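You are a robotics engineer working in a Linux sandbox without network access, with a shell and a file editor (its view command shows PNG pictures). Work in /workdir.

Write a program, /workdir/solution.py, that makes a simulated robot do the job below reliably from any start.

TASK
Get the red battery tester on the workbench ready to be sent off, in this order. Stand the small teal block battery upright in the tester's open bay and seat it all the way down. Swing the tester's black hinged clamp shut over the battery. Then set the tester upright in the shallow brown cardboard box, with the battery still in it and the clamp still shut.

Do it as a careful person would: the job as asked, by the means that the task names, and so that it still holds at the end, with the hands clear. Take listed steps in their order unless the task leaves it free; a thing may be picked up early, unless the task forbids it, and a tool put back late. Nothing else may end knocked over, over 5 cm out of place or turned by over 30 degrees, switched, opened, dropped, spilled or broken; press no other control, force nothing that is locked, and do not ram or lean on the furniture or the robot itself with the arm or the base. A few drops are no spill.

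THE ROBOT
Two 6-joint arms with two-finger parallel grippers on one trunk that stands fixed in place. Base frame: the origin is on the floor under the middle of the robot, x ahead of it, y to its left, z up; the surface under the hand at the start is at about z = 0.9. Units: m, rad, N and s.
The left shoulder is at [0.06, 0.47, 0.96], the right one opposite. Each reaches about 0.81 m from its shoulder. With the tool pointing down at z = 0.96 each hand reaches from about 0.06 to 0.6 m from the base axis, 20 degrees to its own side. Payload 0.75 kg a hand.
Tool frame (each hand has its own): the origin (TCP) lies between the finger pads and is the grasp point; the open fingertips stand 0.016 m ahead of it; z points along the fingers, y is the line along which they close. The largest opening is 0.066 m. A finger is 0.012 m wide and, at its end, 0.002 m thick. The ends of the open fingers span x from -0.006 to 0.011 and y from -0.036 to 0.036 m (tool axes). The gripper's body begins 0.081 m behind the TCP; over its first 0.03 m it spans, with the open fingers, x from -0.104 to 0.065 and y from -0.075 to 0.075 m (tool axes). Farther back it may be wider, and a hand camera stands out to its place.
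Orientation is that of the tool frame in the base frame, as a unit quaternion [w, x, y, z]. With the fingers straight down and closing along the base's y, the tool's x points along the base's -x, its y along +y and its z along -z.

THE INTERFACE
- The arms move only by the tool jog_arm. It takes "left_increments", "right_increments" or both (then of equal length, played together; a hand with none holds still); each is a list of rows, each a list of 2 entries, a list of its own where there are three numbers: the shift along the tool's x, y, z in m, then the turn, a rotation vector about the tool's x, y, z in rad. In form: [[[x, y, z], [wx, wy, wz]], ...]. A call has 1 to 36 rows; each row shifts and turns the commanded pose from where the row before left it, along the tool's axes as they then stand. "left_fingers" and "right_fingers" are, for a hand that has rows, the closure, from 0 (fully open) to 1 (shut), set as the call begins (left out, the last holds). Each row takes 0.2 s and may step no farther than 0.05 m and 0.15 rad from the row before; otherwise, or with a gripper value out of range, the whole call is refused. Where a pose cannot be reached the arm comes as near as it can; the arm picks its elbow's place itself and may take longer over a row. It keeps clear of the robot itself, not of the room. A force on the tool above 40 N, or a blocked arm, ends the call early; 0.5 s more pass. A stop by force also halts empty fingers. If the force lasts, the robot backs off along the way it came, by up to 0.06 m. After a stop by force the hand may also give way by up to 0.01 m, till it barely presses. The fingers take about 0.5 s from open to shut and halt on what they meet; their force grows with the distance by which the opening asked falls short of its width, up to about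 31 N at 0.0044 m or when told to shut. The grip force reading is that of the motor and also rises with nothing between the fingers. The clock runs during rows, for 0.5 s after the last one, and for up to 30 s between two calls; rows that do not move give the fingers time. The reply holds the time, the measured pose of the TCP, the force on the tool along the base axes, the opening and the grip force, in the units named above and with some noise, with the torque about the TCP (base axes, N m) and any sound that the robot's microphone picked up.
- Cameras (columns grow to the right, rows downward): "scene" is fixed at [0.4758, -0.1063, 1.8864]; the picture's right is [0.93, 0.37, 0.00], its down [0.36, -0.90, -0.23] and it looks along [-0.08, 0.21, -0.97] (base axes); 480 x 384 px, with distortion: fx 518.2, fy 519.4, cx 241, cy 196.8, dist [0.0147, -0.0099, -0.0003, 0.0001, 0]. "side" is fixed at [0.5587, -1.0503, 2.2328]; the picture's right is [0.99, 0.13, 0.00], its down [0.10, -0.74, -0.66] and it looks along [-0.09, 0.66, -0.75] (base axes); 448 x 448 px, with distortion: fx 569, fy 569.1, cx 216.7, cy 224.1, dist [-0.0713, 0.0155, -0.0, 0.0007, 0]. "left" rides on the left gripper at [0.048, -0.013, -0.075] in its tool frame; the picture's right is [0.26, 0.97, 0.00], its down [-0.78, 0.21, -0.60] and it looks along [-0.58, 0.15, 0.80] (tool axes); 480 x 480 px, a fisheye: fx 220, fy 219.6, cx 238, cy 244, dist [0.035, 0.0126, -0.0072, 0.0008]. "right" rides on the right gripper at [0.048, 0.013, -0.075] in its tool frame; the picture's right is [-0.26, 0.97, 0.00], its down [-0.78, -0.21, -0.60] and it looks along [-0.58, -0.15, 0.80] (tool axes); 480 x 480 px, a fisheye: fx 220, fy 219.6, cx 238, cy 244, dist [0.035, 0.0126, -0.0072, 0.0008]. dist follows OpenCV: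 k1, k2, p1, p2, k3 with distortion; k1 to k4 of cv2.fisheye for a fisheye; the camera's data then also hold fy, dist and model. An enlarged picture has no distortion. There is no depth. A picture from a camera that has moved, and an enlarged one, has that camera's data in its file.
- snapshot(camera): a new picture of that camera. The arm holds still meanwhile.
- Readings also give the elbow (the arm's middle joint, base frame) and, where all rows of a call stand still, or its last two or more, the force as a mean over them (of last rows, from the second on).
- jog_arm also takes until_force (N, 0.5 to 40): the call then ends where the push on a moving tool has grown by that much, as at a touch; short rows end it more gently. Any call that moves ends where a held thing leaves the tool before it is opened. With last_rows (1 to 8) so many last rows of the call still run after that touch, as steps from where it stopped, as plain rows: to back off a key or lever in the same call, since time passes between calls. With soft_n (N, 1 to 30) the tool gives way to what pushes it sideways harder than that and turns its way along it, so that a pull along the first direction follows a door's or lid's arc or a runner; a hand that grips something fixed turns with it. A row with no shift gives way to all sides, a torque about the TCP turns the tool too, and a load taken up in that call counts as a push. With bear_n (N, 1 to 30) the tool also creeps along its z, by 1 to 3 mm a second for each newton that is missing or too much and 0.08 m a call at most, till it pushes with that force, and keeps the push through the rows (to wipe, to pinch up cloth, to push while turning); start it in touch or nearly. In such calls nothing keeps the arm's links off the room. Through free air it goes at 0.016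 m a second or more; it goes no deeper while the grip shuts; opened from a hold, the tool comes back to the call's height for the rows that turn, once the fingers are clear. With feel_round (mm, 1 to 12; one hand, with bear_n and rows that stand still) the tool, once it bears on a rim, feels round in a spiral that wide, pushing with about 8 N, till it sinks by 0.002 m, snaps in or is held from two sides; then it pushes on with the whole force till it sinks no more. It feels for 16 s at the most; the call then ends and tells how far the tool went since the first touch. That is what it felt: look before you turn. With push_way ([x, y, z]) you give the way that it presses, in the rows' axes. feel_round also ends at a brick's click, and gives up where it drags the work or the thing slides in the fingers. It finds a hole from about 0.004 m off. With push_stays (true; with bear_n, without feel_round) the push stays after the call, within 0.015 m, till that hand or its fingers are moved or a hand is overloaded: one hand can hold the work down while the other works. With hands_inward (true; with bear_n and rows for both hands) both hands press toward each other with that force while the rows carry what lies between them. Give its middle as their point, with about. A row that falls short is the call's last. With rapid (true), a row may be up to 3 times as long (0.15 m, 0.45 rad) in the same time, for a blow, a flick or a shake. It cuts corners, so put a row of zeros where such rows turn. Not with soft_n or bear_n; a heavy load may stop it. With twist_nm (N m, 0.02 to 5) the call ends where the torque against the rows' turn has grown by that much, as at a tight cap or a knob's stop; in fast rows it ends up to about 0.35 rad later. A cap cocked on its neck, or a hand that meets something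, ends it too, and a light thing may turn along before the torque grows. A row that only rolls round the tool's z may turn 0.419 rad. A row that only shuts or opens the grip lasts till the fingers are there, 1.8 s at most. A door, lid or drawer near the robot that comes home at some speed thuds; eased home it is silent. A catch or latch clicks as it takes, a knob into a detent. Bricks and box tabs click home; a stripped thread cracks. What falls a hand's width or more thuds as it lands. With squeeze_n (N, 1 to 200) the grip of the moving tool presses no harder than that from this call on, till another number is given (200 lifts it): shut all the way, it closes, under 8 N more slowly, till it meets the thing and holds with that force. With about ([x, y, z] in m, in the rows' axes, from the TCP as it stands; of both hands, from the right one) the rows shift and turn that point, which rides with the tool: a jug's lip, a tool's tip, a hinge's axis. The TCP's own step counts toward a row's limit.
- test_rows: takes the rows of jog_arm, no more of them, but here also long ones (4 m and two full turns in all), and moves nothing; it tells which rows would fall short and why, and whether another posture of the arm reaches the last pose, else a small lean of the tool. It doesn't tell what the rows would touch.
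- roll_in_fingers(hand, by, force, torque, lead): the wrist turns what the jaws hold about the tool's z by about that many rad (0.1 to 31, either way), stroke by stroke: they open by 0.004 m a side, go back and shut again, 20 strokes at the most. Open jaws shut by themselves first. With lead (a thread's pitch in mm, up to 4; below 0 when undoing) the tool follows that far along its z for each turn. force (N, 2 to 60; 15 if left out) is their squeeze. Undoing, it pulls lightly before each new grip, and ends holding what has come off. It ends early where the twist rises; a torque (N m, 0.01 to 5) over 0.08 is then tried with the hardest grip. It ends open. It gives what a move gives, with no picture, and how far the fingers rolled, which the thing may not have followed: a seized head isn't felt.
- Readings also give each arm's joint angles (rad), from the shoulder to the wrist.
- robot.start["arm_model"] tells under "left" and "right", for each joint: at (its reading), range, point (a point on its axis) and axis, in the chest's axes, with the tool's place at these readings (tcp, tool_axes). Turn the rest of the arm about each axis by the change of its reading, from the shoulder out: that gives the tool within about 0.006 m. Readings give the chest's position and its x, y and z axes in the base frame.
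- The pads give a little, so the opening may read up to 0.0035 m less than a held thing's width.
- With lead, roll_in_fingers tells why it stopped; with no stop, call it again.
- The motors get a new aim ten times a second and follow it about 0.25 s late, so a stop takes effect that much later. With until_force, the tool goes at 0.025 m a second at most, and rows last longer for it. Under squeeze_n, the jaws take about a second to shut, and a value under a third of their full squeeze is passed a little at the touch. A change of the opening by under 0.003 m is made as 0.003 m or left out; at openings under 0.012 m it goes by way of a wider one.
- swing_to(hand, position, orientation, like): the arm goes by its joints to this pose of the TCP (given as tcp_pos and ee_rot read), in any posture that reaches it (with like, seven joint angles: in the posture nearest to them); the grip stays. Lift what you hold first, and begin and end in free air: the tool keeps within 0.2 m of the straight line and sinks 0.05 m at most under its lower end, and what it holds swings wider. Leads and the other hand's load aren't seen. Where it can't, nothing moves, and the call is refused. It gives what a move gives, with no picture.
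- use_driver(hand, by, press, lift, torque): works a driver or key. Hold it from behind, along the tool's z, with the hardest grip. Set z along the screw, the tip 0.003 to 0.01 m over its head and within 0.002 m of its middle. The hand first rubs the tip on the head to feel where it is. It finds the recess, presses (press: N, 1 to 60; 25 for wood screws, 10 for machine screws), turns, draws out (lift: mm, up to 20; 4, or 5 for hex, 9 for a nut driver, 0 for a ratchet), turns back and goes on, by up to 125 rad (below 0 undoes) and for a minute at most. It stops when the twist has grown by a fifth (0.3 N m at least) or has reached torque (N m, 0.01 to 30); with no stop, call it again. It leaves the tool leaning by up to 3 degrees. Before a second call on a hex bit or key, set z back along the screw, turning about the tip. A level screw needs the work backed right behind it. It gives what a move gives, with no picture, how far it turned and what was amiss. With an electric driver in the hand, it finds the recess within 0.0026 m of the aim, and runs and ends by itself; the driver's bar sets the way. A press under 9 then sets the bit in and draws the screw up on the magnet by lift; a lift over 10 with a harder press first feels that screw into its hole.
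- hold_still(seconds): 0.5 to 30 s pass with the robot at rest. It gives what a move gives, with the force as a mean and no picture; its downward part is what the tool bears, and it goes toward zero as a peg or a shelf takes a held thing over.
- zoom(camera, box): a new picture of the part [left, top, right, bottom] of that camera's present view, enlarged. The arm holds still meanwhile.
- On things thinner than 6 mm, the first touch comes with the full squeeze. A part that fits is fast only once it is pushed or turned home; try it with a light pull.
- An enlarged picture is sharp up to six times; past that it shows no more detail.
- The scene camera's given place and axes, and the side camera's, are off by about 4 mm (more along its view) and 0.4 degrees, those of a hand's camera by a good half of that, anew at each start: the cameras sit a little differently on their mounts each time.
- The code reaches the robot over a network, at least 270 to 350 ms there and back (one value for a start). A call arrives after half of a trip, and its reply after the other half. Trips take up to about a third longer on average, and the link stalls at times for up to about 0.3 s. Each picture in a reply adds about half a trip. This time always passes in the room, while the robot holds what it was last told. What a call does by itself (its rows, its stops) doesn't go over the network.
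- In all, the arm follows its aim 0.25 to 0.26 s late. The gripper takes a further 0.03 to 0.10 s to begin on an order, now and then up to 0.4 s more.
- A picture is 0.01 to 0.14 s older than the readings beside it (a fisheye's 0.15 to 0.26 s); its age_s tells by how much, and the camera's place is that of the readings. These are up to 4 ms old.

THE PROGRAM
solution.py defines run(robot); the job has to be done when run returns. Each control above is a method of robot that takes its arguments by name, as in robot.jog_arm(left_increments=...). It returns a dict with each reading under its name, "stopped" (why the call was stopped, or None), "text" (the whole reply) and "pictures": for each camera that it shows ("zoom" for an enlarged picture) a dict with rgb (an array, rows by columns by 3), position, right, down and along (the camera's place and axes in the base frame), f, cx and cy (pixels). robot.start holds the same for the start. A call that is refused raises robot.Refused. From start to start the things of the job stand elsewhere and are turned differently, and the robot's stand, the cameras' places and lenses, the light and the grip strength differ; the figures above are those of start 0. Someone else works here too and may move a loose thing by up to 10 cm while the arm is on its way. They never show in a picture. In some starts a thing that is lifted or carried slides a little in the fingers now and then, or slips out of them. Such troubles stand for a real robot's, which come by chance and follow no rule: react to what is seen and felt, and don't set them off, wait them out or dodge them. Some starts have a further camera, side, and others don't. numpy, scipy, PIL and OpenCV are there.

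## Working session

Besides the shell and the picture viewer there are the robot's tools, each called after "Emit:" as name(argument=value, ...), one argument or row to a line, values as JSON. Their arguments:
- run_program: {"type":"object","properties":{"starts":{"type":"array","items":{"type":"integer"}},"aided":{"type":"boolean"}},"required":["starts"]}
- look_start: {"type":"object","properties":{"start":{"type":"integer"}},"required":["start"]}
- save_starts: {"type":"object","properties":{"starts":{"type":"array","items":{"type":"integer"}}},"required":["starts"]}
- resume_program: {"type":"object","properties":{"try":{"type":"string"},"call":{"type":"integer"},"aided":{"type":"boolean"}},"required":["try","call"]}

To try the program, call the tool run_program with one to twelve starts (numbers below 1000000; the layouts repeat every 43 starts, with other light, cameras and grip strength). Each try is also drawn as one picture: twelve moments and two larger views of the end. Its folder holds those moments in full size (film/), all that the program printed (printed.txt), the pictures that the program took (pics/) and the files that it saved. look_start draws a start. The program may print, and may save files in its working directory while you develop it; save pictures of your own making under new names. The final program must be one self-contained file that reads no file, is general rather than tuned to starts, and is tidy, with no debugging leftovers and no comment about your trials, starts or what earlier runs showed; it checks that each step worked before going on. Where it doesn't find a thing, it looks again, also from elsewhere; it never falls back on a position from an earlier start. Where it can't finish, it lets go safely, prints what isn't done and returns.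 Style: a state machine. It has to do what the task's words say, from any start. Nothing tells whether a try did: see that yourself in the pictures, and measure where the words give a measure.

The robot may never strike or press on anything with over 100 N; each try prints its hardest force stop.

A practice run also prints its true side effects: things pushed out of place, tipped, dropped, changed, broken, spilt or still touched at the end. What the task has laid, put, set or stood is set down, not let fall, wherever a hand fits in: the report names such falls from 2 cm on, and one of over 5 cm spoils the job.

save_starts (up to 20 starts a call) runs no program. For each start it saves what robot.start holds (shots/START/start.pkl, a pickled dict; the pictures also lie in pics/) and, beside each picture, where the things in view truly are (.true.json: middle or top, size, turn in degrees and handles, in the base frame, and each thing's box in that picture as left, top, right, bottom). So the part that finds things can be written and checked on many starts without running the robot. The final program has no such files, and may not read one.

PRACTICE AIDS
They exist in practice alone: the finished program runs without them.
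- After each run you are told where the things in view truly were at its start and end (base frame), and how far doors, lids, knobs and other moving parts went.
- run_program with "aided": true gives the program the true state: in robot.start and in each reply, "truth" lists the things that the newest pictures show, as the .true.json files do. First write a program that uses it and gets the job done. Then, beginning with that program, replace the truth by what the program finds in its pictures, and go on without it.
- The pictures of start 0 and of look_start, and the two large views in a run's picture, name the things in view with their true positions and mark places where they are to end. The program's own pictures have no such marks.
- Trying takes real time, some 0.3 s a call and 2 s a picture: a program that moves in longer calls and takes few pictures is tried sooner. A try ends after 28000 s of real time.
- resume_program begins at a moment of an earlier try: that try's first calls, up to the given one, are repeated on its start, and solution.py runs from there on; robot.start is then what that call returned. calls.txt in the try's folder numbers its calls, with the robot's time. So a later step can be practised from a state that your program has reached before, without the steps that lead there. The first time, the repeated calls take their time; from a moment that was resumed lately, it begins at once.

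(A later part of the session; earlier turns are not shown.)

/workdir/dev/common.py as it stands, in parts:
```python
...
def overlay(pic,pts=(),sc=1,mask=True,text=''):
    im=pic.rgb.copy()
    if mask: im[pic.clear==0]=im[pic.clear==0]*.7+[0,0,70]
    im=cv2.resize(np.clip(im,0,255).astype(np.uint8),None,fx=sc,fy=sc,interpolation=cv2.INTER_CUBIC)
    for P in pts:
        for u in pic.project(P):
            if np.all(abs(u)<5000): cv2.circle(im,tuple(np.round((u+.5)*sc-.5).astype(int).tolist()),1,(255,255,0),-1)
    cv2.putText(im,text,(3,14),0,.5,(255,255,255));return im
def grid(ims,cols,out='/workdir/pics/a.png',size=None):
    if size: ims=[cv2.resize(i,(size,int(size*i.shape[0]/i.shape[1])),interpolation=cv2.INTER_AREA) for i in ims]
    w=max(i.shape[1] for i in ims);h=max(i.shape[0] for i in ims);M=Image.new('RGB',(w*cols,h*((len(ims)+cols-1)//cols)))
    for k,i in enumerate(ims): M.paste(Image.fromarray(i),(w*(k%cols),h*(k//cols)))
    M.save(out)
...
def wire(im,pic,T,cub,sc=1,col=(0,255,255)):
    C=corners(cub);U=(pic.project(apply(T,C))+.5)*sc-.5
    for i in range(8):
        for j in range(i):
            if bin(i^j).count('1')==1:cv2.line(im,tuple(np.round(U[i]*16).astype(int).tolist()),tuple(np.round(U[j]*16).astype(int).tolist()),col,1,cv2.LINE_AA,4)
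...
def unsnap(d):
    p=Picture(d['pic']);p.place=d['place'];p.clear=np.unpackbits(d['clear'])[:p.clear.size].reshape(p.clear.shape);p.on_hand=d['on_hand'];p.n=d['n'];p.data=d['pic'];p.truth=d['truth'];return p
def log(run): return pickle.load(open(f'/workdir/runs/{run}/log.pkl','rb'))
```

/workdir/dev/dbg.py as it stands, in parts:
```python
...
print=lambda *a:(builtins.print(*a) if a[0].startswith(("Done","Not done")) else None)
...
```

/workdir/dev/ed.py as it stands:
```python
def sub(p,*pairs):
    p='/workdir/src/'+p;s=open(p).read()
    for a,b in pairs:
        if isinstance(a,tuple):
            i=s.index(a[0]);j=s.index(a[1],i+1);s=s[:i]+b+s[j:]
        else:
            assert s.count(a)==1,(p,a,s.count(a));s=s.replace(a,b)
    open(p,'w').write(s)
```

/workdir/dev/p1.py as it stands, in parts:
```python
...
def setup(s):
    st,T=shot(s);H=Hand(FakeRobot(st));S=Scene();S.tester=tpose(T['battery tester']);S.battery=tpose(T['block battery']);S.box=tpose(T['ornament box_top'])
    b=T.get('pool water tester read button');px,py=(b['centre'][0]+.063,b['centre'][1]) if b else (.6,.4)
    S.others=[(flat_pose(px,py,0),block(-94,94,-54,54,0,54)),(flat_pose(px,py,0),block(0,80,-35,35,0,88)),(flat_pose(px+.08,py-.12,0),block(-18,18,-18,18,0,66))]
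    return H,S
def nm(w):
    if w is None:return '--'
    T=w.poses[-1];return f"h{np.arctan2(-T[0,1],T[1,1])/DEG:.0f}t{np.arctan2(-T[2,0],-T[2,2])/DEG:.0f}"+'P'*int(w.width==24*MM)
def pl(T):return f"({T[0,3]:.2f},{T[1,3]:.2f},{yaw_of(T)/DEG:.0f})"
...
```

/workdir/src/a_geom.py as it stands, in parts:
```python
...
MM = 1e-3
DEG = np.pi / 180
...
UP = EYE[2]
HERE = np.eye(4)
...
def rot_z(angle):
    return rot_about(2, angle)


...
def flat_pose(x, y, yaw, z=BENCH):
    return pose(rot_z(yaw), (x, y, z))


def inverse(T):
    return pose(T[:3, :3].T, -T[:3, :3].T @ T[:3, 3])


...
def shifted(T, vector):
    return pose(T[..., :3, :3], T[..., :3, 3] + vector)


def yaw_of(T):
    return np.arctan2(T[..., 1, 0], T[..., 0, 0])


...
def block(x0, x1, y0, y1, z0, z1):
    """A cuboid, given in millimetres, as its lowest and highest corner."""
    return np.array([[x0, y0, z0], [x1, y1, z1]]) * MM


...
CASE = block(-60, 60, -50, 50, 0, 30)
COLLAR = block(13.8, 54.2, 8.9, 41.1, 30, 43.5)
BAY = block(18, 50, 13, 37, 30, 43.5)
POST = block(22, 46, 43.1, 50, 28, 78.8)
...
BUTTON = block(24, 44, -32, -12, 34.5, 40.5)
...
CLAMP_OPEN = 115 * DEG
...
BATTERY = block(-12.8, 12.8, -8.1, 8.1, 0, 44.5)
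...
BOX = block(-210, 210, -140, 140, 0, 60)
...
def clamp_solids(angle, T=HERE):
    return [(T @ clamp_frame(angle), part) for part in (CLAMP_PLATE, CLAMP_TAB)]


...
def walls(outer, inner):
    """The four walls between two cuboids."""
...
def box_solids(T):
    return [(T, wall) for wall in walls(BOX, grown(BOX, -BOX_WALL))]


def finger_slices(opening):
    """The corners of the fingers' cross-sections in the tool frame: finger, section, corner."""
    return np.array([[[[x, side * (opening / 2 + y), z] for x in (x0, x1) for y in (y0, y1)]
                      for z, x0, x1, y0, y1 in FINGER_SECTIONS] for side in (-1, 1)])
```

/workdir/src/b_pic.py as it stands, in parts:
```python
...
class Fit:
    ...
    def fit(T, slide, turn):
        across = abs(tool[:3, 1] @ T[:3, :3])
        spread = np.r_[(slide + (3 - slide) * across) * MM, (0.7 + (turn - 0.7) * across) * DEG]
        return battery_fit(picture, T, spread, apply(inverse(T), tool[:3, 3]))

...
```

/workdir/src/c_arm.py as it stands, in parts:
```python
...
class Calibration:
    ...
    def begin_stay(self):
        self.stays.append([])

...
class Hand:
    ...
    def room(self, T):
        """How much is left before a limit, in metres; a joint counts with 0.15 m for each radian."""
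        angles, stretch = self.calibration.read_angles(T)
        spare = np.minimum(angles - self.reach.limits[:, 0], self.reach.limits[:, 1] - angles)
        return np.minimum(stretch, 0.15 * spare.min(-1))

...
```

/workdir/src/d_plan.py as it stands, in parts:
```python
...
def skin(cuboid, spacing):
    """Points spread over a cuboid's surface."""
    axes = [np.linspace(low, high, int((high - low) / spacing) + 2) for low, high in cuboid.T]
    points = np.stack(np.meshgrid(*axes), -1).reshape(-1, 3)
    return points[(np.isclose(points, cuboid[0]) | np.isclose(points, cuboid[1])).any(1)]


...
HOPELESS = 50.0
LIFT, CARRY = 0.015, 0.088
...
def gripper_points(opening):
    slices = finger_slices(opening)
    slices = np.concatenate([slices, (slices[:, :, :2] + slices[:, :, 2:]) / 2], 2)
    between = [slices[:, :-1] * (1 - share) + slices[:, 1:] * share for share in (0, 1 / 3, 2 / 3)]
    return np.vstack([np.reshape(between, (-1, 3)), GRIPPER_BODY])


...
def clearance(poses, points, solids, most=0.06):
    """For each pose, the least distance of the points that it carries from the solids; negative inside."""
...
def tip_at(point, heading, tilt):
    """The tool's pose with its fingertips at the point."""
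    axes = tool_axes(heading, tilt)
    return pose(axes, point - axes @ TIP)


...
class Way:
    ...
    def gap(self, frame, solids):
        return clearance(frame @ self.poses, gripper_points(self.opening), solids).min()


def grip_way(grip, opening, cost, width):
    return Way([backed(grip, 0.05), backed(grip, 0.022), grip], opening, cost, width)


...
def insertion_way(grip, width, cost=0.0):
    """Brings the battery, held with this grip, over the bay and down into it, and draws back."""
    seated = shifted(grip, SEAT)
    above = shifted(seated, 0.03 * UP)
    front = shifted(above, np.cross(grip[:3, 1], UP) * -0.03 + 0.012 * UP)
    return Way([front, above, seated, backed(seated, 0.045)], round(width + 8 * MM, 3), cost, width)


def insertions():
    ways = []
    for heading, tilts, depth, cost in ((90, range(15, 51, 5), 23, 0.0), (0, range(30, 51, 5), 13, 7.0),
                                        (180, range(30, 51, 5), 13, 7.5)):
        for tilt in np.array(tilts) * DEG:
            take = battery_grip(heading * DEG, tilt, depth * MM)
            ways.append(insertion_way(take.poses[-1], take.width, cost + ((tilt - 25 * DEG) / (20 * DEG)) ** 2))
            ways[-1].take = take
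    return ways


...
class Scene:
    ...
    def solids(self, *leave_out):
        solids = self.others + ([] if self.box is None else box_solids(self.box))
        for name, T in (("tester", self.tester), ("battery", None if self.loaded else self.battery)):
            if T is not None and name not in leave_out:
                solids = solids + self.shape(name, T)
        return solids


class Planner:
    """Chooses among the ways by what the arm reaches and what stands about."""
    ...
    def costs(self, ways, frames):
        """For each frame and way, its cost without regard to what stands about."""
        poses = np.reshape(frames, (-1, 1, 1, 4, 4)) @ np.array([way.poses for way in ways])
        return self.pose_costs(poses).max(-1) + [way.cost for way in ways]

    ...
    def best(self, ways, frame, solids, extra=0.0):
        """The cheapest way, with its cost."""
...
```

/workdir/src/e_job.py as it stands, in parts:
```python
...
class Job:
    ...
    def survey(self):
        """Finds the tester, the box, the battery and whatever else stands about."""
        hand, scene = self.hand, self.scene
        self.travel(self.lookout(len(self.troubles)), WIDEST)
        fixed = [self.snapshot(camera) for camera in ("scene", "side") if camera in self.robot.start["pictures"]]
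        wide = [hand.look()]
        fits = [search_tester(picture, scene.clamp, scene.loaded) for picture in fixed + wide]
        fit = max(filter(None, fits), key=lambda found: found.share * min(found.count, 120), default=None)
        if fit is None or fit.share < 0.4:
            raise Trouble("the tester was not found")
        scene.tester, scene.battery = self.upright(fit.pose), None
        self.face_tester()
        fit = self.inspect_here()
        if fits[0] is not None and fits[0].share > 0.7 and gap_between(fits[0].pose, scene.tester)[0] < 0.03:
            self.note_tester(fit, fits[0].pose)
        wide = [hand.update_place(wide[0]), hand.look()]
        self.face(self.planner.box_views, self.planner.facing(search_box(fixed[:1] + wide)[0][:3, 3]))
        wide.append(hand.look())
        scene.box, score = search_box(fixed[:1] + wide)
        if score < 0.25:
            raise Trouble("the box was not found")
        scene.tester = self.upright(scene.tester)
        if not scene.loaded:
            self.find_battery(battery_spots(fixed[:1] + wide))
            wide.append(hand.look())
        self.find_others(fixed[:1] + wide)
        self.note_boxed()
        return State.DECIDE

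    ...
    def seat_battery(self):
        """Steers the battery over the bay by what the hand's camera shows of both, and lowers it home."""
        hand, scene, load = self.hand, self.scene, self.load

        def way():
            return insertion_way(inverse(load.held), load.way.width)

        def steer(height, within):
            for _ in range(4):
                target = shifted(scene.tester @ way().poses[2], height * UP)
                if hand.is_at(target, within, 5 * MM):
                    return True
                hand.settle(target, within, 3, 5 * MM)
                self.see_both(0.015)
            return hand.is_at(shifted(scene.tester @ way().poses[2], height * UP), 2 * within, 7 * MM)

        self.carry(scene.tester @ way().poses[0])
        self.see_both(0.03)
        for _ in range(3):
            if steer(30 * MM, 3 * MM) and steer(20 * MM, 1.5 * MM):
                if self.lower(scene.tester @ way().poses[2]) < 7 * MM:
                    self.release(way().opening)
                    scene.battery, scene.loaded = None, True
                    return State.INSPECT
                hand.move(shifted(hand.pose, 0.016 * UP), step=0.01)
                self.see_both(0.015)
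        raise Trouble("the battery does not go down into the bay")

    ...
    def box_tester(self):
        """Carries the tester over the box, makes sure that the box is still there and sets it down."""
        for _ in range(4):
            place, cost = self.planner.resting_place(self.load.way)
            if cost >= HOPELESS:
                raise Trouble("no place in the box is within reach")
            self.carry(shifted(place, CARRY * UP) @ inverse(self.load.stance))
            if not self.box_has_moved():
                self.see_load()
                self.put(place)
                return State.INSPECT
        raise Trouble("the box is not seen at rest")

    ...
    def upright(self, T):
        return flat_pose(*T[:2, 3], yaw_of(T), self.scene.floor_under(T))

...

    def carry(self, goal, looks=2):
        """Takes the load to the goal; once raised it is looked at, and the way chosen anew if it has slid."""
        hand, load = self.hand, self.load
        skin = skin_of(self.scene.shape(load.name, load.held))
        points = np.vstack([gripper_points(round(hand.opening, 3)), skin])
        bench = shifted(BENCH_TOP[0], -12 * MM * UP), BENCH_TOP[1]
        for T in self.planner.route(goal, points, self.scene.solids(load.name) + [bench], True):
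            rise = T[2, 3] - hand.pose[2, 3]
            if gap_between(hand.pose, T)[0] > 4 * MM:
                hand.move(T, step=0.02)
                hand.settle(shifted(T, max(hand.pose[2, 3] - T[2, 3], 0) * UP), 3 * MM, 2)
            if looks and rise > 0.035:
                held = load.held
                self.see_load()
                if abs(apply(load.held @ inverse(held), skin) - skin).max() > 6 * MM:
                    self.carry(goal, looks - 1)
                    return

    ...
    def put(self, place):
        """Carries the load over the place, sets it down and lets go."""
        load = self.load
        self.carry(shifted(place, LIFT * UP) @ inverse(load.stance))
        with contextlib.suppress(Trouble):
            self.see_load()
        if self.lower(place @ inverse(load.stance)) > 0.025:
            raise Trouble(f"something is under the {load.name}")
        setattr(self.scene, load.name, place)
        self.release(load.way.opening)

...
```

```bash
cd /workdir/dev && cat > p3.py <<'EOF'
from p1 import *
H,S=setup(19);P=Planner(H,S);L=log('023_start19')
S.others=[d for k,d in L if k=='find_obstacles'][3]['r'];S.box=flat_pose(.487,.004,3*DEG)
S.tester=flat_pose(.667,.301,24*DEG);S.loaded=True;S.clamp=0.
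vial=[(flat_pose(.68,.38,0),block(-13,13,-13,13,0,62))]
for w in P.shut_grips:
    r=H.room(S.tester@w.poses).min()
    if r>0:print(nm(w),f"room {r*1e3:.0f} gap {w.gap(S.tester,S.solids('tester'))*1e3:.0f} truevial {w.gap(S.tester,vial)*1e3:.0f} cost {P.costs([w],S.tester)[0,0]:.1f}")
EOF
python3 p3.py; grep -n 'test vial' ../shots/23/pics/*scene*.true.json | head -2; python3 - <<'EOF'
import json,glob
for f in glob.glob('/workdir/shots/23/pics/*.true.json'):
    for t in json.load(open(f))['things']:
        if 'vial' in t['name'] or t['name']=='pool water tester':print(t)
EOF
```

```text
h-90t44P room 26 gap -23 truevial -1 cost 0.7
h-90t48P room 33 gap -29 truevial -2 cost 0.2
h-90t52P room 39 gap -35 truevial -2 cost 0.2
h-90t56P room 44 gap -35 truevial -2 cost 0.6
h-90t35 room 5 gap -2 truevial 7 cost 57.6
h-90t40 room 14 gap -9 truevial 5 cost 3.9
h-90t45 room 23 gap -18 truevial 3 cost 2.1
h-90t50 room 31 gap -28 truevial 3 cost 1.8
h-90t55 room 38 gap -33 truevial 3 cost 2.0
h-0t40 room 53 gap -10 truevial -3 cost 3.4
h-0t45 room 65 gap -11 truevial -3 cost 3.0
h-0t50 room 77 gap -11 truevial -3 cost 2.5
h-0t55 room 78 gap -12 truevial -2 cost 2.7
1:{"time_s": 0.0, "things": [{"name": "block battery", "centre": [0.538, 0.268, 0.924], "size": [0.026, 0.017, 0.048], "yaw": -5.0, "tilt": 0, "foot_top_z": [0.9, 0.948], "box": [368, 252, 383, 266]}, {"name": "battery tester bay", "top": [0.355, 0.112, 0.93], "size": [0.024, 0.032], "yaw": 76.0}, {"name": "battery tester contact clamp", "centre": [0.346, 0.073, 1.016], "handles": [[0.343, 0.064, 1.033]], "moves": "turns", "axis": [0.97, -0.24, 0.0], "pivot": [0.381, 0.077, 0.985], "now": 115.0, "shut_open": [0.0, 115.0], "box": [278, 206, 290, 221]}, {"name": "battery tester", "centre": [0.394, 0.128, 0.939], "size":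 [0.12, 0.1, 0.079], "yaw": 166.0, "tilt": 0, "foot_top_z": [0.9, 0.979], "box": [284, 211, 328, 257]}, {"name": "ornament box", "top": [0.5, -0.1, 0.904], "size": [0.414, 0.274], "yaw": -180.0}, {"name": "battery tester test button", "centre": [0.366, 0.157, 0.938], "handles": [[0.366, 0.157, 0.942]], "moves": "slides", "axis": [0.0, 0.0, -1.0], "now": -0.0, "shut_open": [0.0, 0.004], "box": [307, 215, 315, 222]}, {"name": "empty can", "centre": [0.4, -0.5, 0.961], "size": [0.066, 0.066, 0.122], "yaw": -90.0, "tilt": 0, "foot_top_z": [0.9, 1.022], "box": [59, 308, 102, 342]}, {"name": "pool water tester read button", "centre": [0.537, 0.4, 0.943], "handles": [[0.537, 0.4, 0.947]], "moves": "slides", "axis": [0.0, 0.0, -1.0], "now": -0.0, "shut_open": [0.0, 0.004], "box": [414, 234, 423, 242]}, {"name": "pool water tester", "centre": [0.6, 0.4, 0.922], "size": [0.1, 0.18, 0.045], "yaw": -90.0, "tilt": 0, "foot_top_z": [0.9, 0.945], "box": [394, 226, 469, 300]}, {"name": "pool water tester light cap", "centre": [0.637, 0.4, 0.973], "handles": [[0.607, 0.4, 0.98]], "moves": "turns", "axis": [0.0, 1.0, 0.0], "pivot": [0.674, 0.4, 0.947], "now": -0.0, "shut_open": [0.0, 110.0], "box": [430, 251, 465, 286]}, {"name": "ornament box", "centre": [0.5, -0.1, 0.93], "size": [0.42, 0.28, 0.06], "yaw": -180.0, "tilt": 0, "foot_top_z": [0.9, 0.96], "box": [169, 208, 335, 394]}, {"name": "test vial", "centre": [0.68, 0.28, 0.931], "size": [0.029, 0.029, 0.062], "yaw": -180.0, "tilt": 0, "foot_top_z": [0.9, 0.962], "box": [400, 297, 421, 314]}]}
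{'name': 'pool water tester', 'centre': [0.6, 0.4, 0.922], 'size': [0.1, 0.18, 0.045], 'yaw': -90.0, 'tilt': 0, 'foot_top_z': [0.9, 0.945], 'box': [-20, 282, 19, 349]}
{'name': 'test vial', 'centre': [0.68, 0.28, 0.931], 'size': [0.029, 0.029, 0.062], 'yaw': -180.0, 'tilt': 0, 'foot_top_z': [0.9, 0.962], 'box': [23, 265, 41, 295]}
{'name': 'pool water tester', 'centre': [0.6, 0.4, 0.922], 'size': [0.1, 0.18, 0.045], 'yaw': -90.0, 'tilt': 0, 'foot_top_z': [0.9, 0.945], 'box': [394, 226, 469, 300]}
{'name': 'test vial', 'centre': [0.68, 0.28, 0.931], 'size': [0.029, 0.029, 0.062], 'yaw': -180.0, 'tilt': 0, 'foot_top_z': [0.9, 0.962], 'box': [400, 297, 421, 314]}
{'name': 'pool water tester', 'centre': [0.6, 0.4, 0.922], 'size': [0.1, 0.18, 0.045], 'yaw': -90.0, 'tilt': 0, 'foot_top_z': [0.9, 0.945]}
{'name': 'test vial', 'centre': [0.68, 0.28, 0.931], 'size': [0.029, 0.029, 0.062], 'yaw': -180.0, 'tilt': 0, 'foot_top_z': [0.9, 0.962]}
{'name': 'pool water tester', 'centre': [0.6, 0.4, 0.922], 'size': [0.1, 0.18, 0.045], 'yaw': -90.0, 'tilt': 0, 'foot_top_z': [0.9, 0.945], 'box': [255, 260, 311, 325]}
{'name': 'test vial', 'centre': [0.68, 0.28, 0.931], 'size': [0.029, 0.029, 0.062], 'yaw': -180.0, 'tilt': 0, 'foot_top_z': [0.9, 0.962], 'box': [221, 302, 234, 329]}
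```

```bash
cd /workdir/dev && cat > v19.py <<'EOF'
from common import *
ims=[]
for a in sys.argv[1:]:
    run,ns=a.split(':');L=[d for k,d in log(run) if k=='search_box']
    for n in map(int,ns.split(',')):
        d=L[n]
        for q in d['ps']:
            p=unsnap(q);im=overlay(p,text=f"{run} {n} {d['r'][1]:.2f}",mask=False);wire(im,p,inverse(p.place)@d['r'][0],BOX);ims.append(im)
grid(ims,4,size=400)
EOF
python3 v19.py 023_start20:3 023_start25:3
```

```text
(no output)
```

View /workdir/pics/a.png

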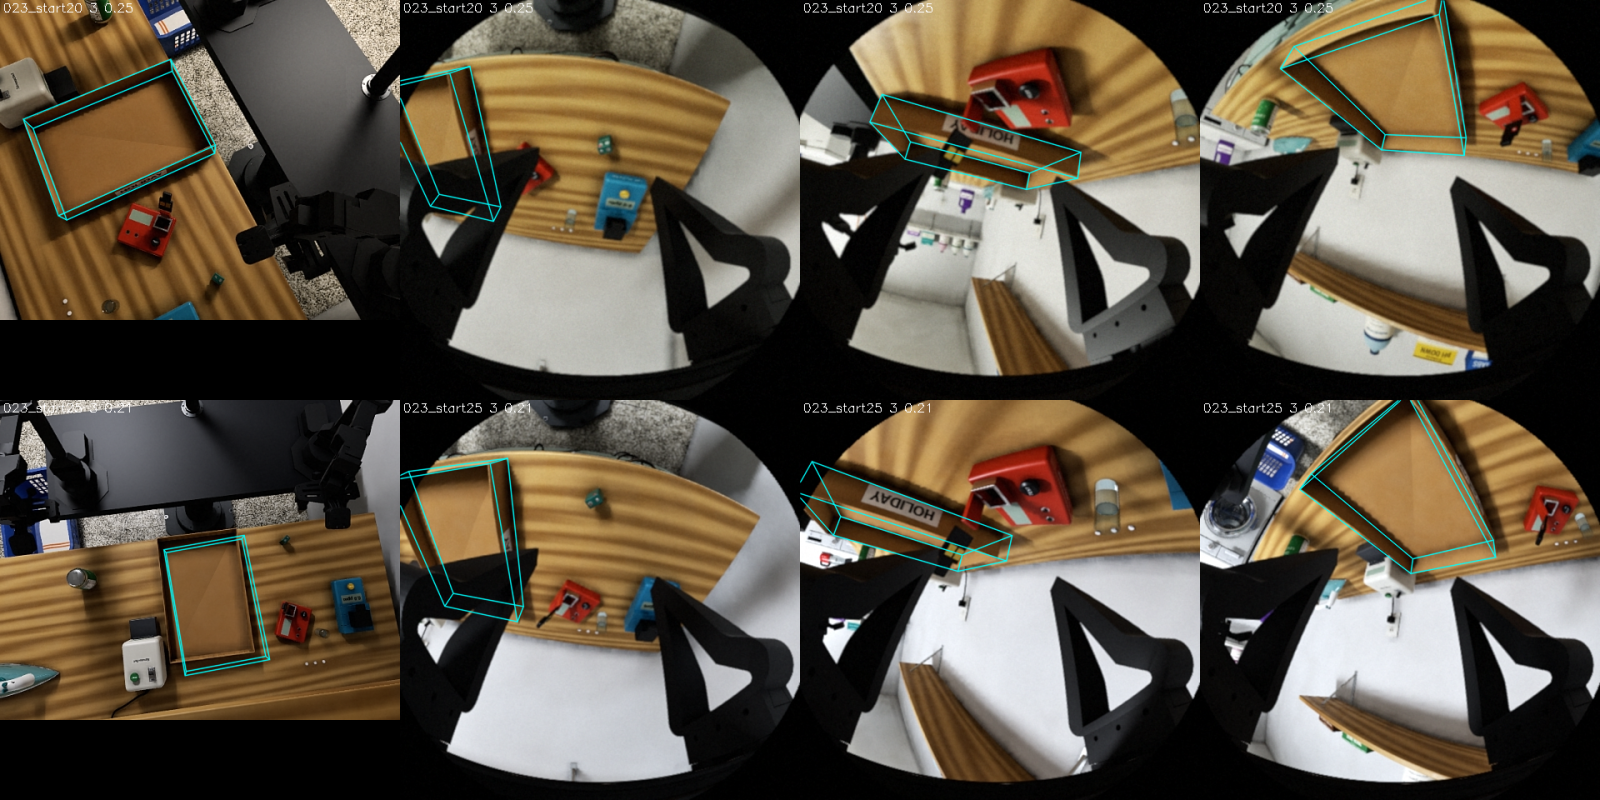

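```bash
cd /workdir && grep '^== \(SURVEY\|DECIDE\)' runs/023_start25/dbg.txt | sed 's/B.*dq/dq/' | cut -c1-110 | head -7; cat > dev/moves.py <<'EOF'
import sys,glob,re,numpy as np
for d in sorted(glob.glob('/workdir/runs/*_start*')):
    if int(d[14:17])<int(sys.argv[1]):continue
    try:t=open(d+'/dbg.txt').read().split('\n')
    except: continue
    last={};st=''
    for l in t:
        if l.startswith('=='):st=l.split()[1]
        m=re.search(r'\.(\d+) t(\d+) .*p\[(\S+) (\S+) (\S+)\].* op(\d+)/(\d+)',l)
        if not m:continue
        for k in 'ta':
            q=re.search(' '+k+r'\[(\S+) (\S+) (\S+)\](\S+)/(\d+)',l)
            if q:
                x=np.array([float(q[i]) for i in(1,2,3,4,5)])
                if k in last and np.linalg.norm(x[:2]-last[k][:2])>12 and int(m[7])<8 and last[k+'f']<8:print(d[14:],st,m[1],k,last[k],x,'d%.0f'%np.linalg.norm(x[:2]-last[k][:2]))
                last[k]=x;last[k+'f']=int(m[7])
EOF
python3 dev/moves.py 13
```

```text
== SURVEY TNone dq[0 0 0 0 0 0] off[0 0 0]
== DECIDE T(632,174,0.0 y148 l0.0) dq[1 0 -0 -1 0 -0] off[2 -4 0]
== SURVEY T(632,174,0.0 y148 l0.0) dq[1 0 -0 -1 0 -0] off[2 -4 0]
== SURVEY T(691,267,0.0 y158 l0.0) dq[-2 0 -2 -1 2 0] off[6 -0 -3]
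== DECIDE T(692,268,0.0 y159 l0.0) dq[-2 0 -1 -1 2 0] off[4 -0 -2]
== DECIDE T(544,304,0.0 y136 l0.0) dq[-2 0 -1 -0 1 -0] off[3 0 -1]
== DECIDE T(544,304,0.0 y136 l0.0) dq[-2 0 -1 -0 1 -0] off[3 0 -6]
019_start1 LET_GO 183 t [538. 177.  43. -66.   0.] [497. 163.  46. -65.   3.] d43
019_start1 LET_GO 183 a [572. 155.  58. -66.   0.] [532. 141.  59. -65.   3.] d42
019_start1 SURVEY 184 t [497. 163.  46. -65.   3.] [ 309.  253.  258. -111.   16.] d208
019_start1 SURVEY 184 a [532. 141.  59. -65.   3.] [ 321.  213.  268. -111.   16.] d223
019_start1 SURVEY 189 t [ 309.  253.  259. -111.   15.] [363. 310. 254. -96.  16.] d79
019_start1 SURVEY 189 a [ 321.  213.  270. -111.   15.] [384. 274. 265. -96.  16.] d88
019_start1 SURVEY 194 t [363. 309. 255. -96.  15.] [ 262.  207.  256. -122.   15.] d144
019_start1 SURVEY 194 a [385. 273. 265. -96.  15.] [ 266.  165.  266. -121.   15.] d161
019_start1 SURVEY 199 t [ 263.  206.  256. -122.   15.] [ 313.  247.  255. -111.   15.] d65
019_start1 SURVEY 199 a [ 266.  165.  267. -122.   15.] [ 325.  207.  266. -110.   15.] d72
019_start1 SURVEY 204 t [ 314.  248.  256. -111.   15.] [362. 311. 255. -96.  15.] d79
019_start1 SURVEY 204 a [ 326.  208.  266. -110.   15.] [383. 275. 266. -96.  15.] d88
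019_start1 SURVEY 209 t [363. 311. 255. -96.  15.] [ 261.  208.  257. -123.   15.] d145
019_start1 SURVEY 209 a [384. 276. 266. -96.  15.] [ 264.  166.  268. -122.   15.] d163
019_start1 WITHDRAW 214 t [ 261.  207.  258. -123.   15.] [ 314.  248.  256. -111.   15.] d67
019_start1 WITHDRAW 214 a [ 264.  165.  269. -122.   15.] [ 325.  208.  267. -110.   15.] d75
019_start9 SHIFT 37 t [ 597.  164.   39. -164.    0.] [ 590.  178.   39. -165.    0.] d16
020_start1 TAKE_BATTERY 42 t [484. 224.  39. 104.   0.] [414. 185.  39.  95.   0.] d80
020_start9 SHIFT 18 t [ 590.  103.   39. -122.    0.] [ 669.   97.   39. -128.    0.] d79
020_start9 SURVEY 134 t [492. 140.  39. 135.   0.] [476. 148.  39. 136.   0.] d18
020_start9 SURVEY 134 a [449. 146.  54. 135.   0.] [433. 151.  54. 136.   0.] d17
023_start19 SHIFT 15 t [619. 259.  39.  19.   0.] [670. 296.  39.  23.   0.] d63
023_start20 SHIFT 16 t [496.  88.  39. 133.   0.] [586. 104.  39. 134.   0.] d91
023_start25 SURVEY 15 t [634. 181.  39. 148.   0.] [682. 243.  39. 156.   0.] d78
```

```bash
cd /workdir && awk '/take tester h90t20/,/== INSPECT/' runs/023_start18/dbg.txt | cut -c1-130 | head -30; ls runs/023_start18/; grep -o 'battery tester test button[^}]*' runs/023_start18/*.json* 2>/dev/null | head -2
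```

```text
 take tester h90t20
   .62 t118 n20 p[549 154 93] e[-1 -1 -6] q[41 -12]10 s46 F29 op56/0 t[545 182 39]-94/0 a[569 146 54]-94/0 cl1  ['head pan, tilt: 
   refit_tester #63 0.94 0.94 332 (553,187,1.4 y-94 l0.2)
   .64 t120 n5 p[559 154 74] e[-2 2 2] q[0 -8]17 s47 F22 op56/0 t[545 182 39]-94/0 a[569 146 54]-94/0 cl1  ['head pan, tilt: [-0.1
   .65 t121 n1 p[563 150 77] e[2 -2 4] q[-7 11]3 s47 F17 op56/0 t[545 182 39]-94/0 a[569 146 54]-94/0 cl1  ['head pan, tilt: [-0.1
   .66 t122 n1 p[563 151 76] e[2 -1 3] q[-4 -2]5 s45 F7 op56/0 t[545 182 39]-94/0 a[569 146 54]-94/0 cl1  ['head pan, tilt: [-0.10
   .67 t123 n1 p[560 153 69] e[-1 1 -4] q[23 -12]4 s47 F18 op56/0 t[545 182 39]-94/0 a[569 146 54]-94/0 cl1  ['head pan, tilt: [-0
   .68 t124 n1 p[562 152 74] e[1 -0 1] q[36 -4]8 s45 F7 op56/0 t[545 182 39]-94/0 a[569 146 54]-94/0 cl1  ['head pan, tilt: [-0.10
   refit_tester #69 0.92 0.92 290 (553,187,-0.3 y-94 l0.2)
   .70 t127 n5 p[566 151 51] e[-3 -1 -1] q[-1 -15]12 s48 F9 op56/0 t[545 182 39]-94/0 a[569 146 54]-94/0 cl1  ['head pan, tilt: [-
   .71 t128 n1 p[569 151 54] e[1 -1 2] q[-2 -2]9 s47 F11 op56/0 t[545 182 39]-94/0 a[569 146 54]-94/0 cl1  ['head pan, tilt: [-0.1
   .72 t130 n2 p[570 152 51] e[1 1 1] q[-3 -19]10 s48 F11 op56/0 t[545 182 39]-94/0 a[569 146 54]-94/0 cl1  ['head pan, tilt: [-0.
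   .73 t132 n8 p[571 152 51] e[1 1 1] q[-7 -12]4 s49 F22 op40/33 t[545 181 39]-94/0 a[569 145 54]-94/0 cl1  ['head pan, tilt: [-0.
   best_fit #74 0.86 0.86 154 (554,186,-0.6 y-94 l0.4)
   tip in load [32.0 21.3 35.7] turn [-1 1 0]
   .75 t134 n4 p[569 152 68] e[-1 -0 2] q[29 -5]9 s43 F16 op40/33 t[544 180 56]-93/0 a[569 145 70]-93/0 cl1  ['head pan, tilt: [-0
   best_fit #76 0.84 0.84 152 (552,185,16.1 y-93 l0.6)
   tip in load [32.0 21.2 35.8] turn [-1 1 0]
 put (402,189,0.0 y-45 l0.0)
   .77 t138 n10 p[436 178 56] e[-1 -1 -11] q[46 -11]3 s106 F21 op40/33 t[391 185 45]-45/2 a[433 179 59]-46/2 cl1  ['head pan, tilt
   .78 t139 n2 p[438 179 68] e[0 -0 2] q[43 5]4 s105 F11 op40/33 t[392 184 56]-44/1 a[435 179 71]-45/1 cl1  ['head pan, tilt: [-0.
   best_fit #79 0.82 0.82 147 (402,188,16.5 y-44 l0.3)
   tip in load [32.1 21.3 35.7] turn [-0 0 0]
 lower (438,179,51.8 y-135 l159.3)
   .80 t141 n2 p[438 180 65] e[-0 2 1] q[1 -3]9 s107 F4 op40/33 t[392 186 53]-44/1 a[434 181 68]-45/1 cl1  ['head pan, tilt: [-0.1
   .81 t143 n2 p[438 179 62] e[-0 0 1] q[-3 4]10 s107 F15 op40/33 t[392 185 51]-45/1 a[435 180 66]-45/1 cl1  ['head pan, tilt: [-0
   .82 t144 n2 p[438 179 59] e[-0 -0 1] q[-3 -5]7 s107 F4 op40/33 t[392 185 48]-45/1 a[434 179 62]-45/1 cl1  ['head pan, tilt: [-0
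   .83 t145 n2 p[438 178 56] e[0 -1 0] q[-2 -8]7 s108 F4 op40/33 t[392 184 44]-45/1 a[435 179 59]-45/1 cl1  ['head pan, tilt: [-0.
   .84 t146 n2 p[438 179 52] e[0 -0 1] q[-2 -10]7 s110 F5 op40/33 t[393 185 41]-45/1 a[435 179 55]-45/1 cl1  ['head pan, tilt: [-0
   .85 t148 n2 p[439 179 51] e[1 -0 3] q[-4 -15]9 s111 F15 op40/33 t[394 185 40]-45/0 a[436 180 54]-46/0 cl1  ['head pan, tilt: [-
calls.txt
dbg.txt
film
film.png
log.pkl
pics
printed.txt
solution.py
```

```bash
cd /workdir && awk '/== TAKE_BATTERY/,/== DECIDE T.*cl0/' runs/023_start18/dbg.txt | grep -v 'fit_\|best_fit' | sed "s/ \['head.*//; s/ q\[.*\]\S* s\S* / /" | cut -c1-110 | head -48; awk '/== BOX_TESTER/,0' runs/023_start18/dbg.txt | grep '^   \.' | sed "s/ \['head.*//; s/ q\[.*\]\S* s\S* / /"| cut -c1-110 | head -12
```

```text
== TAKE_BATTERY T(553,188,0.0 y-94 l0.0) B(438,292,0.0 y93 l0.0) cl115 loadedFalse dq[-0 0 -0 -3 2 -2] off[4 -
 choose h90t20
 take battery h90t20
   .16 t38 n36 p[455 294 84] e[-2 1 -1] F11 op50/0 t[545 182 39]-94/0 a[435 287 24]93/0 cl115 
   .18 t41 n5 p[451 297 56] e[1 -0 -2] F22 op50/0 t[545 182 39]-94/0 a[435 287 24]93/0 cl115 
   .20 t43 n5 p[443 296 38] e[0 -1 0] F21 op50/0 t[545 182 39]-94/0 a[435 287 24]93/0 cl115 
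   .21 t46 n8 p[442 296 38] e[-0 -1 1] F20 op25/33 t[545 182 39]-94/0 a[434 288 24]94/0 cl115 
   tip in load [-2.1 0.6 22.0] turn [0 1 -0]
   .23 t48 n4 p[443 295 53] e[1 -0 -0] F9 op25/33 t[545 182 39]-94/0 a[436 287 39]94/0 cl115 
   tip in load [-2.1 0.7 22.2] turn [-0 1 -0]
== SEAT_BATTERY T(553,188,0.0 y-94 l0.0) B(441,297,0.0 y94 l0.0) cl115 loadedFalse dq[-0 0 -0 -3 2 -2] off[4 -
   .25 t51 n5 p[443 296 98] e[-0 0 -0] F9 op25/33 t[545 182 39]-94/0 a[436 288 59]94/6 cl115 
   tip in load [-2.2 -1.8 47.2] turn [-6 0 -0]
   .27 t54 n4 p[443 296 125] e[0 0 1] F7 op25/33 t[545 182 39]-94/0 a[436 288 85]94/6 cl115 
   .28 t58 n16 p[536 184 127] e[-0 1 3] F23 op25/33 t[545 182 39]-94/0 a[528 171 85]-179/7 cl115 
   .29 t62 n14 p[543 156 123] e[-1 -1 -1] F25 op25/33 t[545 182 39]-94/0 a[539 146 82]-94/7 cl115 
   .30 t63 n3 p[543 156 107] e[-1 -1 -3] F18 op25/33 t[545 182 39]-94/0 a[538 146 65]-94/7 cl115 
   tip in load [-2.2 -1.6 47.3] turn [-6 0 -0]
   foot in bay (2,-33,12.2 y0 l6.9)
   .33 t67 n6 p[571 156 127] e[2 1 4] F27 op25/33 t[545 182 39]-94/0 a[571 145 87]-93/1 cl115 
   tip in load [-2.2 -1.8 47.4] turn [-6 0 -0]
   foot in bay (1,2,34.2 y0 l1.1)
   .36 t70 n4 p[570 157 109] e[-0 1 -4] F6 op25/33 t[545 182 39]-94/0 a[569 148 69]-94/1 cl115 
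   tip in load [-2.2 -1.7 47.3] turn [-6 -0 -0]
   foot in bay (-2,-0,16.0 y0 l0.5)
   .39 t72 n1 p[570 154 114] e[0 -1 1] F11 op25/33 t[545 182 39]-94/0 a[569 145 74]-94/0 cl115 
   tip in load [-2.2 -1.8 47.3] turn [-7 0 -0]
   foot in bay (1,0,22.2 y-0 l0.2)
 lower (570,156,93.0 y176 l153.5)
   .42 t75 n2 p[569 155 109] e[-1 -1 -2] F23 op25/33 t[545 182 39]-94/0 a[568 146 68]-94/1 cl115 
   .43 t76 n2 p[570 157 101] e[0 1 -3] F21 op25/33 t[545 182 39]-94/0 a[569 148 60]-94/0 cl115 
   .44 t78 n2 p[570 157 98] e[0 1 0] F28 op25/32 t[545 182 39]-94/0 a[569 147 56]-94/0 cl115 
   .45 t79 n2 p[570 156 95] e[0 -0 2] F26 op25/33 t[545 182 39]-94/0 a[569 146 54]-94/0 cl115 
   .46 t80 n2 p[570 156 95] e[0 -0 4] F26 op25/33 t[545 182 39]-94/0 a[569 146 54]-94/0 cl115 
   .47 t81 n2 p[569 156 95] e[-0 -0 4] F26 op25/33 t[545 182 39]-94/0 a[569 146 54]-94/0 cl115 
   .48 t84 n4 p[568 155 93] e[-1 -1 2] F22 op34/0 t[545 182 39]-94/0 a[569 146 54]-94/0 cl115 
   .49 t86 n8 p[547 156 143] e[1 -1 -5] F9 op34/0 t[545 182 39]-94/0 a[569 146 54]-94/0 cl115 
== INSPECT T(553,189,0.0 y-94 l0.0) BNone cl115 loadedTrue dq[-0 0 -0 -3 2 -1] off[5 -4 0]
   .50 t88 n5 p[496 164 190] e[-1 0 1] F22 op66/0 t[545 182 39]-94/0 a[569 146 54]-94/0 cl115 
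   clamp_angle 114 0.96
   clamp_angle 114 0.96
== DECIDE T(553,186,0.0 y-94 l0.0) BNone cl115 loadedTrue dq[-0 0 -0 -3 2 -1] off[6 -4 -0]
== SHUT_CLAMP T(553,186,0.0 y-94 l0.0) BNone cl115 loadedTrue dq[-0 0 -0 -3 2 -1] off[6 -4 -0]
 choose h40t45
   .53 t95 n15 p[610 157 175] e[1 2 5] F23 op66/0 t[545 182 39]-94/0 a[569 146 54]-94/0 cl115 
   .55 t99 n7 p[626 129 135] e[-1 0 -1] F23 op66/0 t[545 182 39]-94/0 a[569 146 54]-94/0 cl115 
   .56 t101 n7 p[595 130 131] e[1 0 -8] F25 op66/0 t[545 182 39]-94/0 a[569 146 54]-94/0 cl98 
   .57 t103 n7 p[568 131 139] e[-1 -0 2] F23 op66/0 t[545 182 39]-94/0 a[569 146 54]-94/0 cl63 
   .101 t185 n7 p[456 209 154] e[-0 0 -1] F11 op24/33 t[389 191 132]-45/0 a[431 186 146]-46/0 cl1 
   .103 t191 n18 p[422 -49 155] e[0 2 0] F23 op24/33 t[428 -113 126]51/7 a[430 -72 143]51/7 cl1 
   .107 t195 n6 p[420 -51 82] e[-1 0 0] F5 op24/33 t[426 -114 53]51/7 a[429 -72 70]51/7 cl1 
   .109 t197 n2 p[421 -52 78] e[-0 -2 -0] F4 op24/33 t[427 -116 49]51/7 a[429 -74 67]50/7 cl1 
   .110 t198 n2 p[421 -52 75] e[0 -1 1] F10 op24/33 t[427 -116 48]51/5 a[429 -74 64]50/5 cl1 
   .111 t200 n2 p[421 -51 72] e[-0 -1 1] F10 op24/33 t[426 -115 46]50/3 a[428 -73 62]50/3 cl1 
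   .112 t201 n2 p[421 -50 68] e[-0 1 -0] F9 op24/33 t[427 -114 44]50/1 a[428 -72 59]50/1 cl1 
   .113 t202 n2 p[421 -50 67] e[0 1 3] F10 op24/33 t[427 -114 43]50/0 a[429 -72 58]50/0 cl1 
   .114 t204 n4 p[422 -49 66] e[1 1 2] F6 op46/0 t[427 -114 43]50/0 a[429 -72 58]50/0 cl1 
   .115 t207 n8 p[393 -24 106] e[0 1 -4] F19 op46/0 t[427 -114 43]50/0 a[429 -72 58]50/0 cl1 
   .116 t210 n10 p[438 17 174] e[-1 1 5] F19 op66/0 t[427 -114 43]50/0 a[429 -72 58]50/0 cl1 
   .118 t215 n15 p[302 192 282] e[-2 -0 2] F7 op66/0 t[427 -114 43]50/0 a[429 -72 58]50/0 cl1 
```

```bash
cd /workdir/dev && cat > /tmp/e.py <<'EOF'
from ed import sub
sub('e_job.py',
("""        scene.tester, scene.battery = self.upright(fit.pose), None
""","""        scene.tester, scene.battery = self.upright(fit.pose), None
        hand.calibration.begin_stay()
"""),
('''    def carry(self, goal, looks=2):
        """Takes the load to the goal; once raised it is looked at, and the way chosen anew if it has slid."""
        hand, load = self.hand, self.load
''','''    def carry(self, place, looks=2):
        """Takes the load to the place; once raised it is looked at, and the way chosen anew if it has slid."""
        hand, load = self.hand, self.load
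        goal = place @ inverse(load.stance)
'''),
("self.carry(goal, looks - 1)","self.carry(place, looks - 1)"),
("self.carry(scene.tester @ way().poses[0])","self.carry(scene.tester @ way().poses[0] @ load.held)"),
("self.carry(shifted(place, CARRY * UP) @ inverse(self.load.stance))","self.carry(shifted(place, CARRY * UP))"),
("self.carry(shifted(place, LIFT * UP) @ inverse(load.stance))","self.carry(shifted(place, LIFT * UP))"),
)
sub('d_plan.py',("* -0.03 + 0.012 * UP)","* -0.03 + 0.018 * UP)"),
("((90, range(15, 51, 5), 23, 0.0)","((90, range(15, 51, 5), 24.5, 0.0)"))
EOF
python3 - < /tmp/e.py
cat > p4.py <<'EOF'
from p1 import *
def setup2(s):
    H,S=setup(s);T=S.others[0][0]
    S.others=[(T,block(-96,96,-54,54,0,62)),(T,block(-85,80,-48,40,0,90)),(T,block(0,80,-45,40,0,120)),(S.others[2][0],block(-20,20,-20,20,0,66))]
    return H,S
def cases(s,n=14):
    H,S=setup2(s);rng=np.random.default_rng(s);T0=S.tester;out=[];T=S.others[0][0]
    true=[(T,block(-90,90,-50,50,0,45)),(S.others[3][0],block(-14,14,-14,14,0,62)),(S.box,BOX),(S.battery,BATTERY)]
    for k in range(200):
        a=rng.uniform(0,2*np.pi);d=rng.uniform(.05,.1)
        T=flat_pose(T0[0,3]+d*np.cos(a),T0[1,3]+d*np.sin(a),yaw_of(T0)+rng.uniform(-12,12)*DEG)
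        if clearance(T,skin(CASE,5*MM),true)[0]>2*MM and T[0,3]>.35:out.append(T)
        if len(out)==n:break
    return H,S,out
if __name__=='__main__':
  P=None;bad=tot=0
  for s in range(43):
    H,S,Ts=cases(s)
    P=P or Planner(H,S);P.hand,P.scene=H,S;o=''
    for T in Ts:
        S.tester=T;tot+=1
        w,c=P.best(P.open_grips,T,S.solids('tester'))
        if c>=HOPELESS:
            bad+=1;r=P.costs(P.open_grips,T)[0].min()
            o+=f" {pl(T)}{'R' if r>=HOPELESS else 'O'}"
    if o:print(s,o)
  print(bad,tot)
EOF
python3 p4.py
```

```text
0  (0.50,0.20,-31)R
1  (0.66,0.14,34)O (0.68,0.17,37)O (0.68,0.14,37)O (0.67,0.18,35)O
7  (0.65,0.19,2)O (0.55,0.28,10)O
10  (0.56,0.13,-101)O
11  (0.53,0.19,159)O
13  (0.69,0.13,25)O (0.72,0.17,27)R (0.66,0.20,21)O (0.69,0.16,25)O
14  (0.60,0.33,17)O
18  (0.62,0.13,-83)O
19  (0.69,0.31,18)O (0.70,0.29,10)O
21  (0.55,0.14,143)R
24  (0.59,0.26,86)O
28  (0.69,0.17,-16)O (0.58,0.22,-3)O (0.68,0.09,-4)R (0.69,0.16,-4)O (0.70,0.09,-3)R (0.62,0.21,-4)O (0.69,0.14,-15)O
33  (0.59,0.28,-2)O (0.59,0.27,8)O (0.57,0.28,6)O (0.68,0.20,-1)O (0.67,0.21,-11)O (0.59,0.28,4)O
32 602
```

```bash
cd /workdir/dev && cat > p5.py <<'EOF'
from p4 import *
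def pinches():
    ways=[]
    for (x,y,heading),tilt in itertools.product(((34,11,0),(34,11,180),(16,25,90),(52,25,90),(16,25,-90),(52,25,-90)),np.arange(0,56,5)*DEG):
        best=None
        for a in np.arange(-2,12):
            g=tip_at(np.array([x,y,35+6*np.sin(tilt)])*MM+rot_z(heading*DEG)[:,0]*a*MM,heading*DEG,tilt);w=grip_way(g,20*MM,4,4.2*MM)
            pts=np.vstack([gripper_points(.02)]+[f[0]*(1-s)+f[1]*s for f in finger_slices(.02) for s in np.linspace(0,1,20)])
            gap=clearance(w.poses,pts,[(HERE,c) for c in walls(COLLAR,BAY)+[POST,BUTTON]]+clamp_solids(CLAMP_OPEN)).min()
            if best is None or gap>best[0]:best=(gap,a,w)
        if best[0]>2.5*MM:ways.append(best[2]);print(x,nm(best[2]),best[1],f"{best[0]*1e3:.1f}",end='; ')
    print();return ways
W=pinches();P=None
for s in (0,1,7,10,11,13,14,18,19,21,24,28,33):
    H,S,Ts=cases(s);P=P or Planner(H,S);P.hand,P.scene=H,S
    for T in Ts:
        S.tester=T
        if P.best(P.open_grips,T,S.solids('tester'))[1]<HOPELESS:continue
        o=f"{s} {pl(T)}"
        for ways in (P.open_grips,W):
            c=P.costs(ways,T)[0];r=[(w.gap(T,S.solids('tester')),k) for k,w in enumerate(ways) if c[k]<HOPELESS]
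            if not r:o+=f" | reach {max(H.room(T@w.poses).min() for w in ways)*1e3:.0f}";continue
            g,k=max(r);w=ways[k];who=np.argmin([w.gap(T,x) for x in (S.others[:3],S.others[3:],box_solids(S.box),[(S.battery,BATTERY)])])
            o+=f" | {nm(w)} gap {g*1e3:.0f} {['pool','vial','box','bat'][who]}"
        print(o)
EOF
python3 p5.py
```

```text
34 h-0t25 2 3.9; 34 h-0t30 4 4.3; 34 h-0t35 6 4.3; 34 h-0t40 7 3.4; 34 h-0t45 9 2.8; 34 h180t25 2 3.9; 34 h180t30 4 4.3; 34 h180t35 6 4.3; 34 h180t40 7 3.4; 34 h180t45 9 2.8; 16 h90t5 0 2.7; 16 h90t10 2 3.4; 16 h90t15 3 3.1; 16 h90t20 3 2.7; 16 h90t25 4 2.5; 52 h90t5 0 2.7; 52 h90t10 2 3.4; 52 h90t15 3 3.1; 52 h90t20 3 2.7; 52 h90t25 4 2.5; 
0 (0.50,0.20,-31) | reach 7 | h90t25 gap 60 pool
1 (0.66,0.14,34) | h-90t44P gap 5 vial | reach -41
1 (0.68,0.17,37) | h-90t44P gap -5 vial | reach -45
1 (0.68,0.14,37) | h-90t44P gap 5 vial | reach -63
1 (0.67,0.18,35) | h-90t44P gap -9 vial | reach -30
7 (0.65,0.19,2) | h-0t55 gap 4 vial | h-0t35 gap 32 vial
7 (0.55,0.28,10) | h-0t50 gap -6 pool | h-0t25 gap 21 pool
10 (0.56,0.13,-101) | h90t30 gap 5 box | h90t25 gap 36 box
11 (0.53,0.19,159) | h180t45 gap 6 bat | h90t5 gap 33 bat
13 (0.69,0.13,25) | h-90t56P gap -3 vial | reach -52
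13 (0.72,0.17,27) | reach 2 | reach -57
13 (0.66,0.20,21) | h-0t55 gap -4 vial | h-0t45 gap 20 vial
13 (0.69,0.16,25) | h-90t52P gap -4 pool | reach -42
14 (0.60,0.33,17) | h-0t55 gap -0 pool | h-0t25 gap 22 pool
18 (0.62,0.13,-83) | h90t50 gap -0 box | reach -17
19 (0.69,0.31,18) | h-0t50 gap -12 vial | h-0t40 gap 12 vial
19 (0.70,0.29,10) | h-0t45 gap -6 vial | h-0t40 gap 24 vial
21 (0.55,0.14,143) | reach 9 | h90t20 gap 60 pool
24 (0.59,0.26,86) | h-90t44P gap 4 pool | h180t25 gap -3 pool
28 (0.69,0.17,-16) | h-0t55 gap -11 vial | reach 4
28 (0.58,0.22,-3) | h-0t45 gap -1 pool | h-0t25 gap 21 pool
28 (0.68,0.09,-4) | reach 8 | reach -35
28 (0.69,0.16,-4) | h-0t55 gap -8 vial | reach -8
28 (0.70,0.09,-3) | reach -9 | reach -52
28 (0.62,0.21,-4) | h-0t45 gap -2 pool | h-0t30 gap 15 pool
28 (0.69,0.14,-15) | h-0t55 gap 2 vial | reach -12
33 (0.59,0.28,-2) | h-0t45 gap -13 pool | h-0t35 gap 7 pool
33 (0.59,0.27,8) | h-0t45 gap -2 pool | h-0t30 gap 12 pool
33 (0.57,0.28,6) | h-0t45 gap -4 pool | h-0t25 gap 21 pool
33 (0.68,0.20,-1) | h-0t45 gap -14 vial | h-0t45 gap 12 vial
33 (0.67,0.21,-11) | h-0t45 gap -15 vial | h-0t40 gap 3 vial
33 (0.59,0.28,4) | h-0t50 gap -11 pool | h-0t35 gap 9 pool
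```

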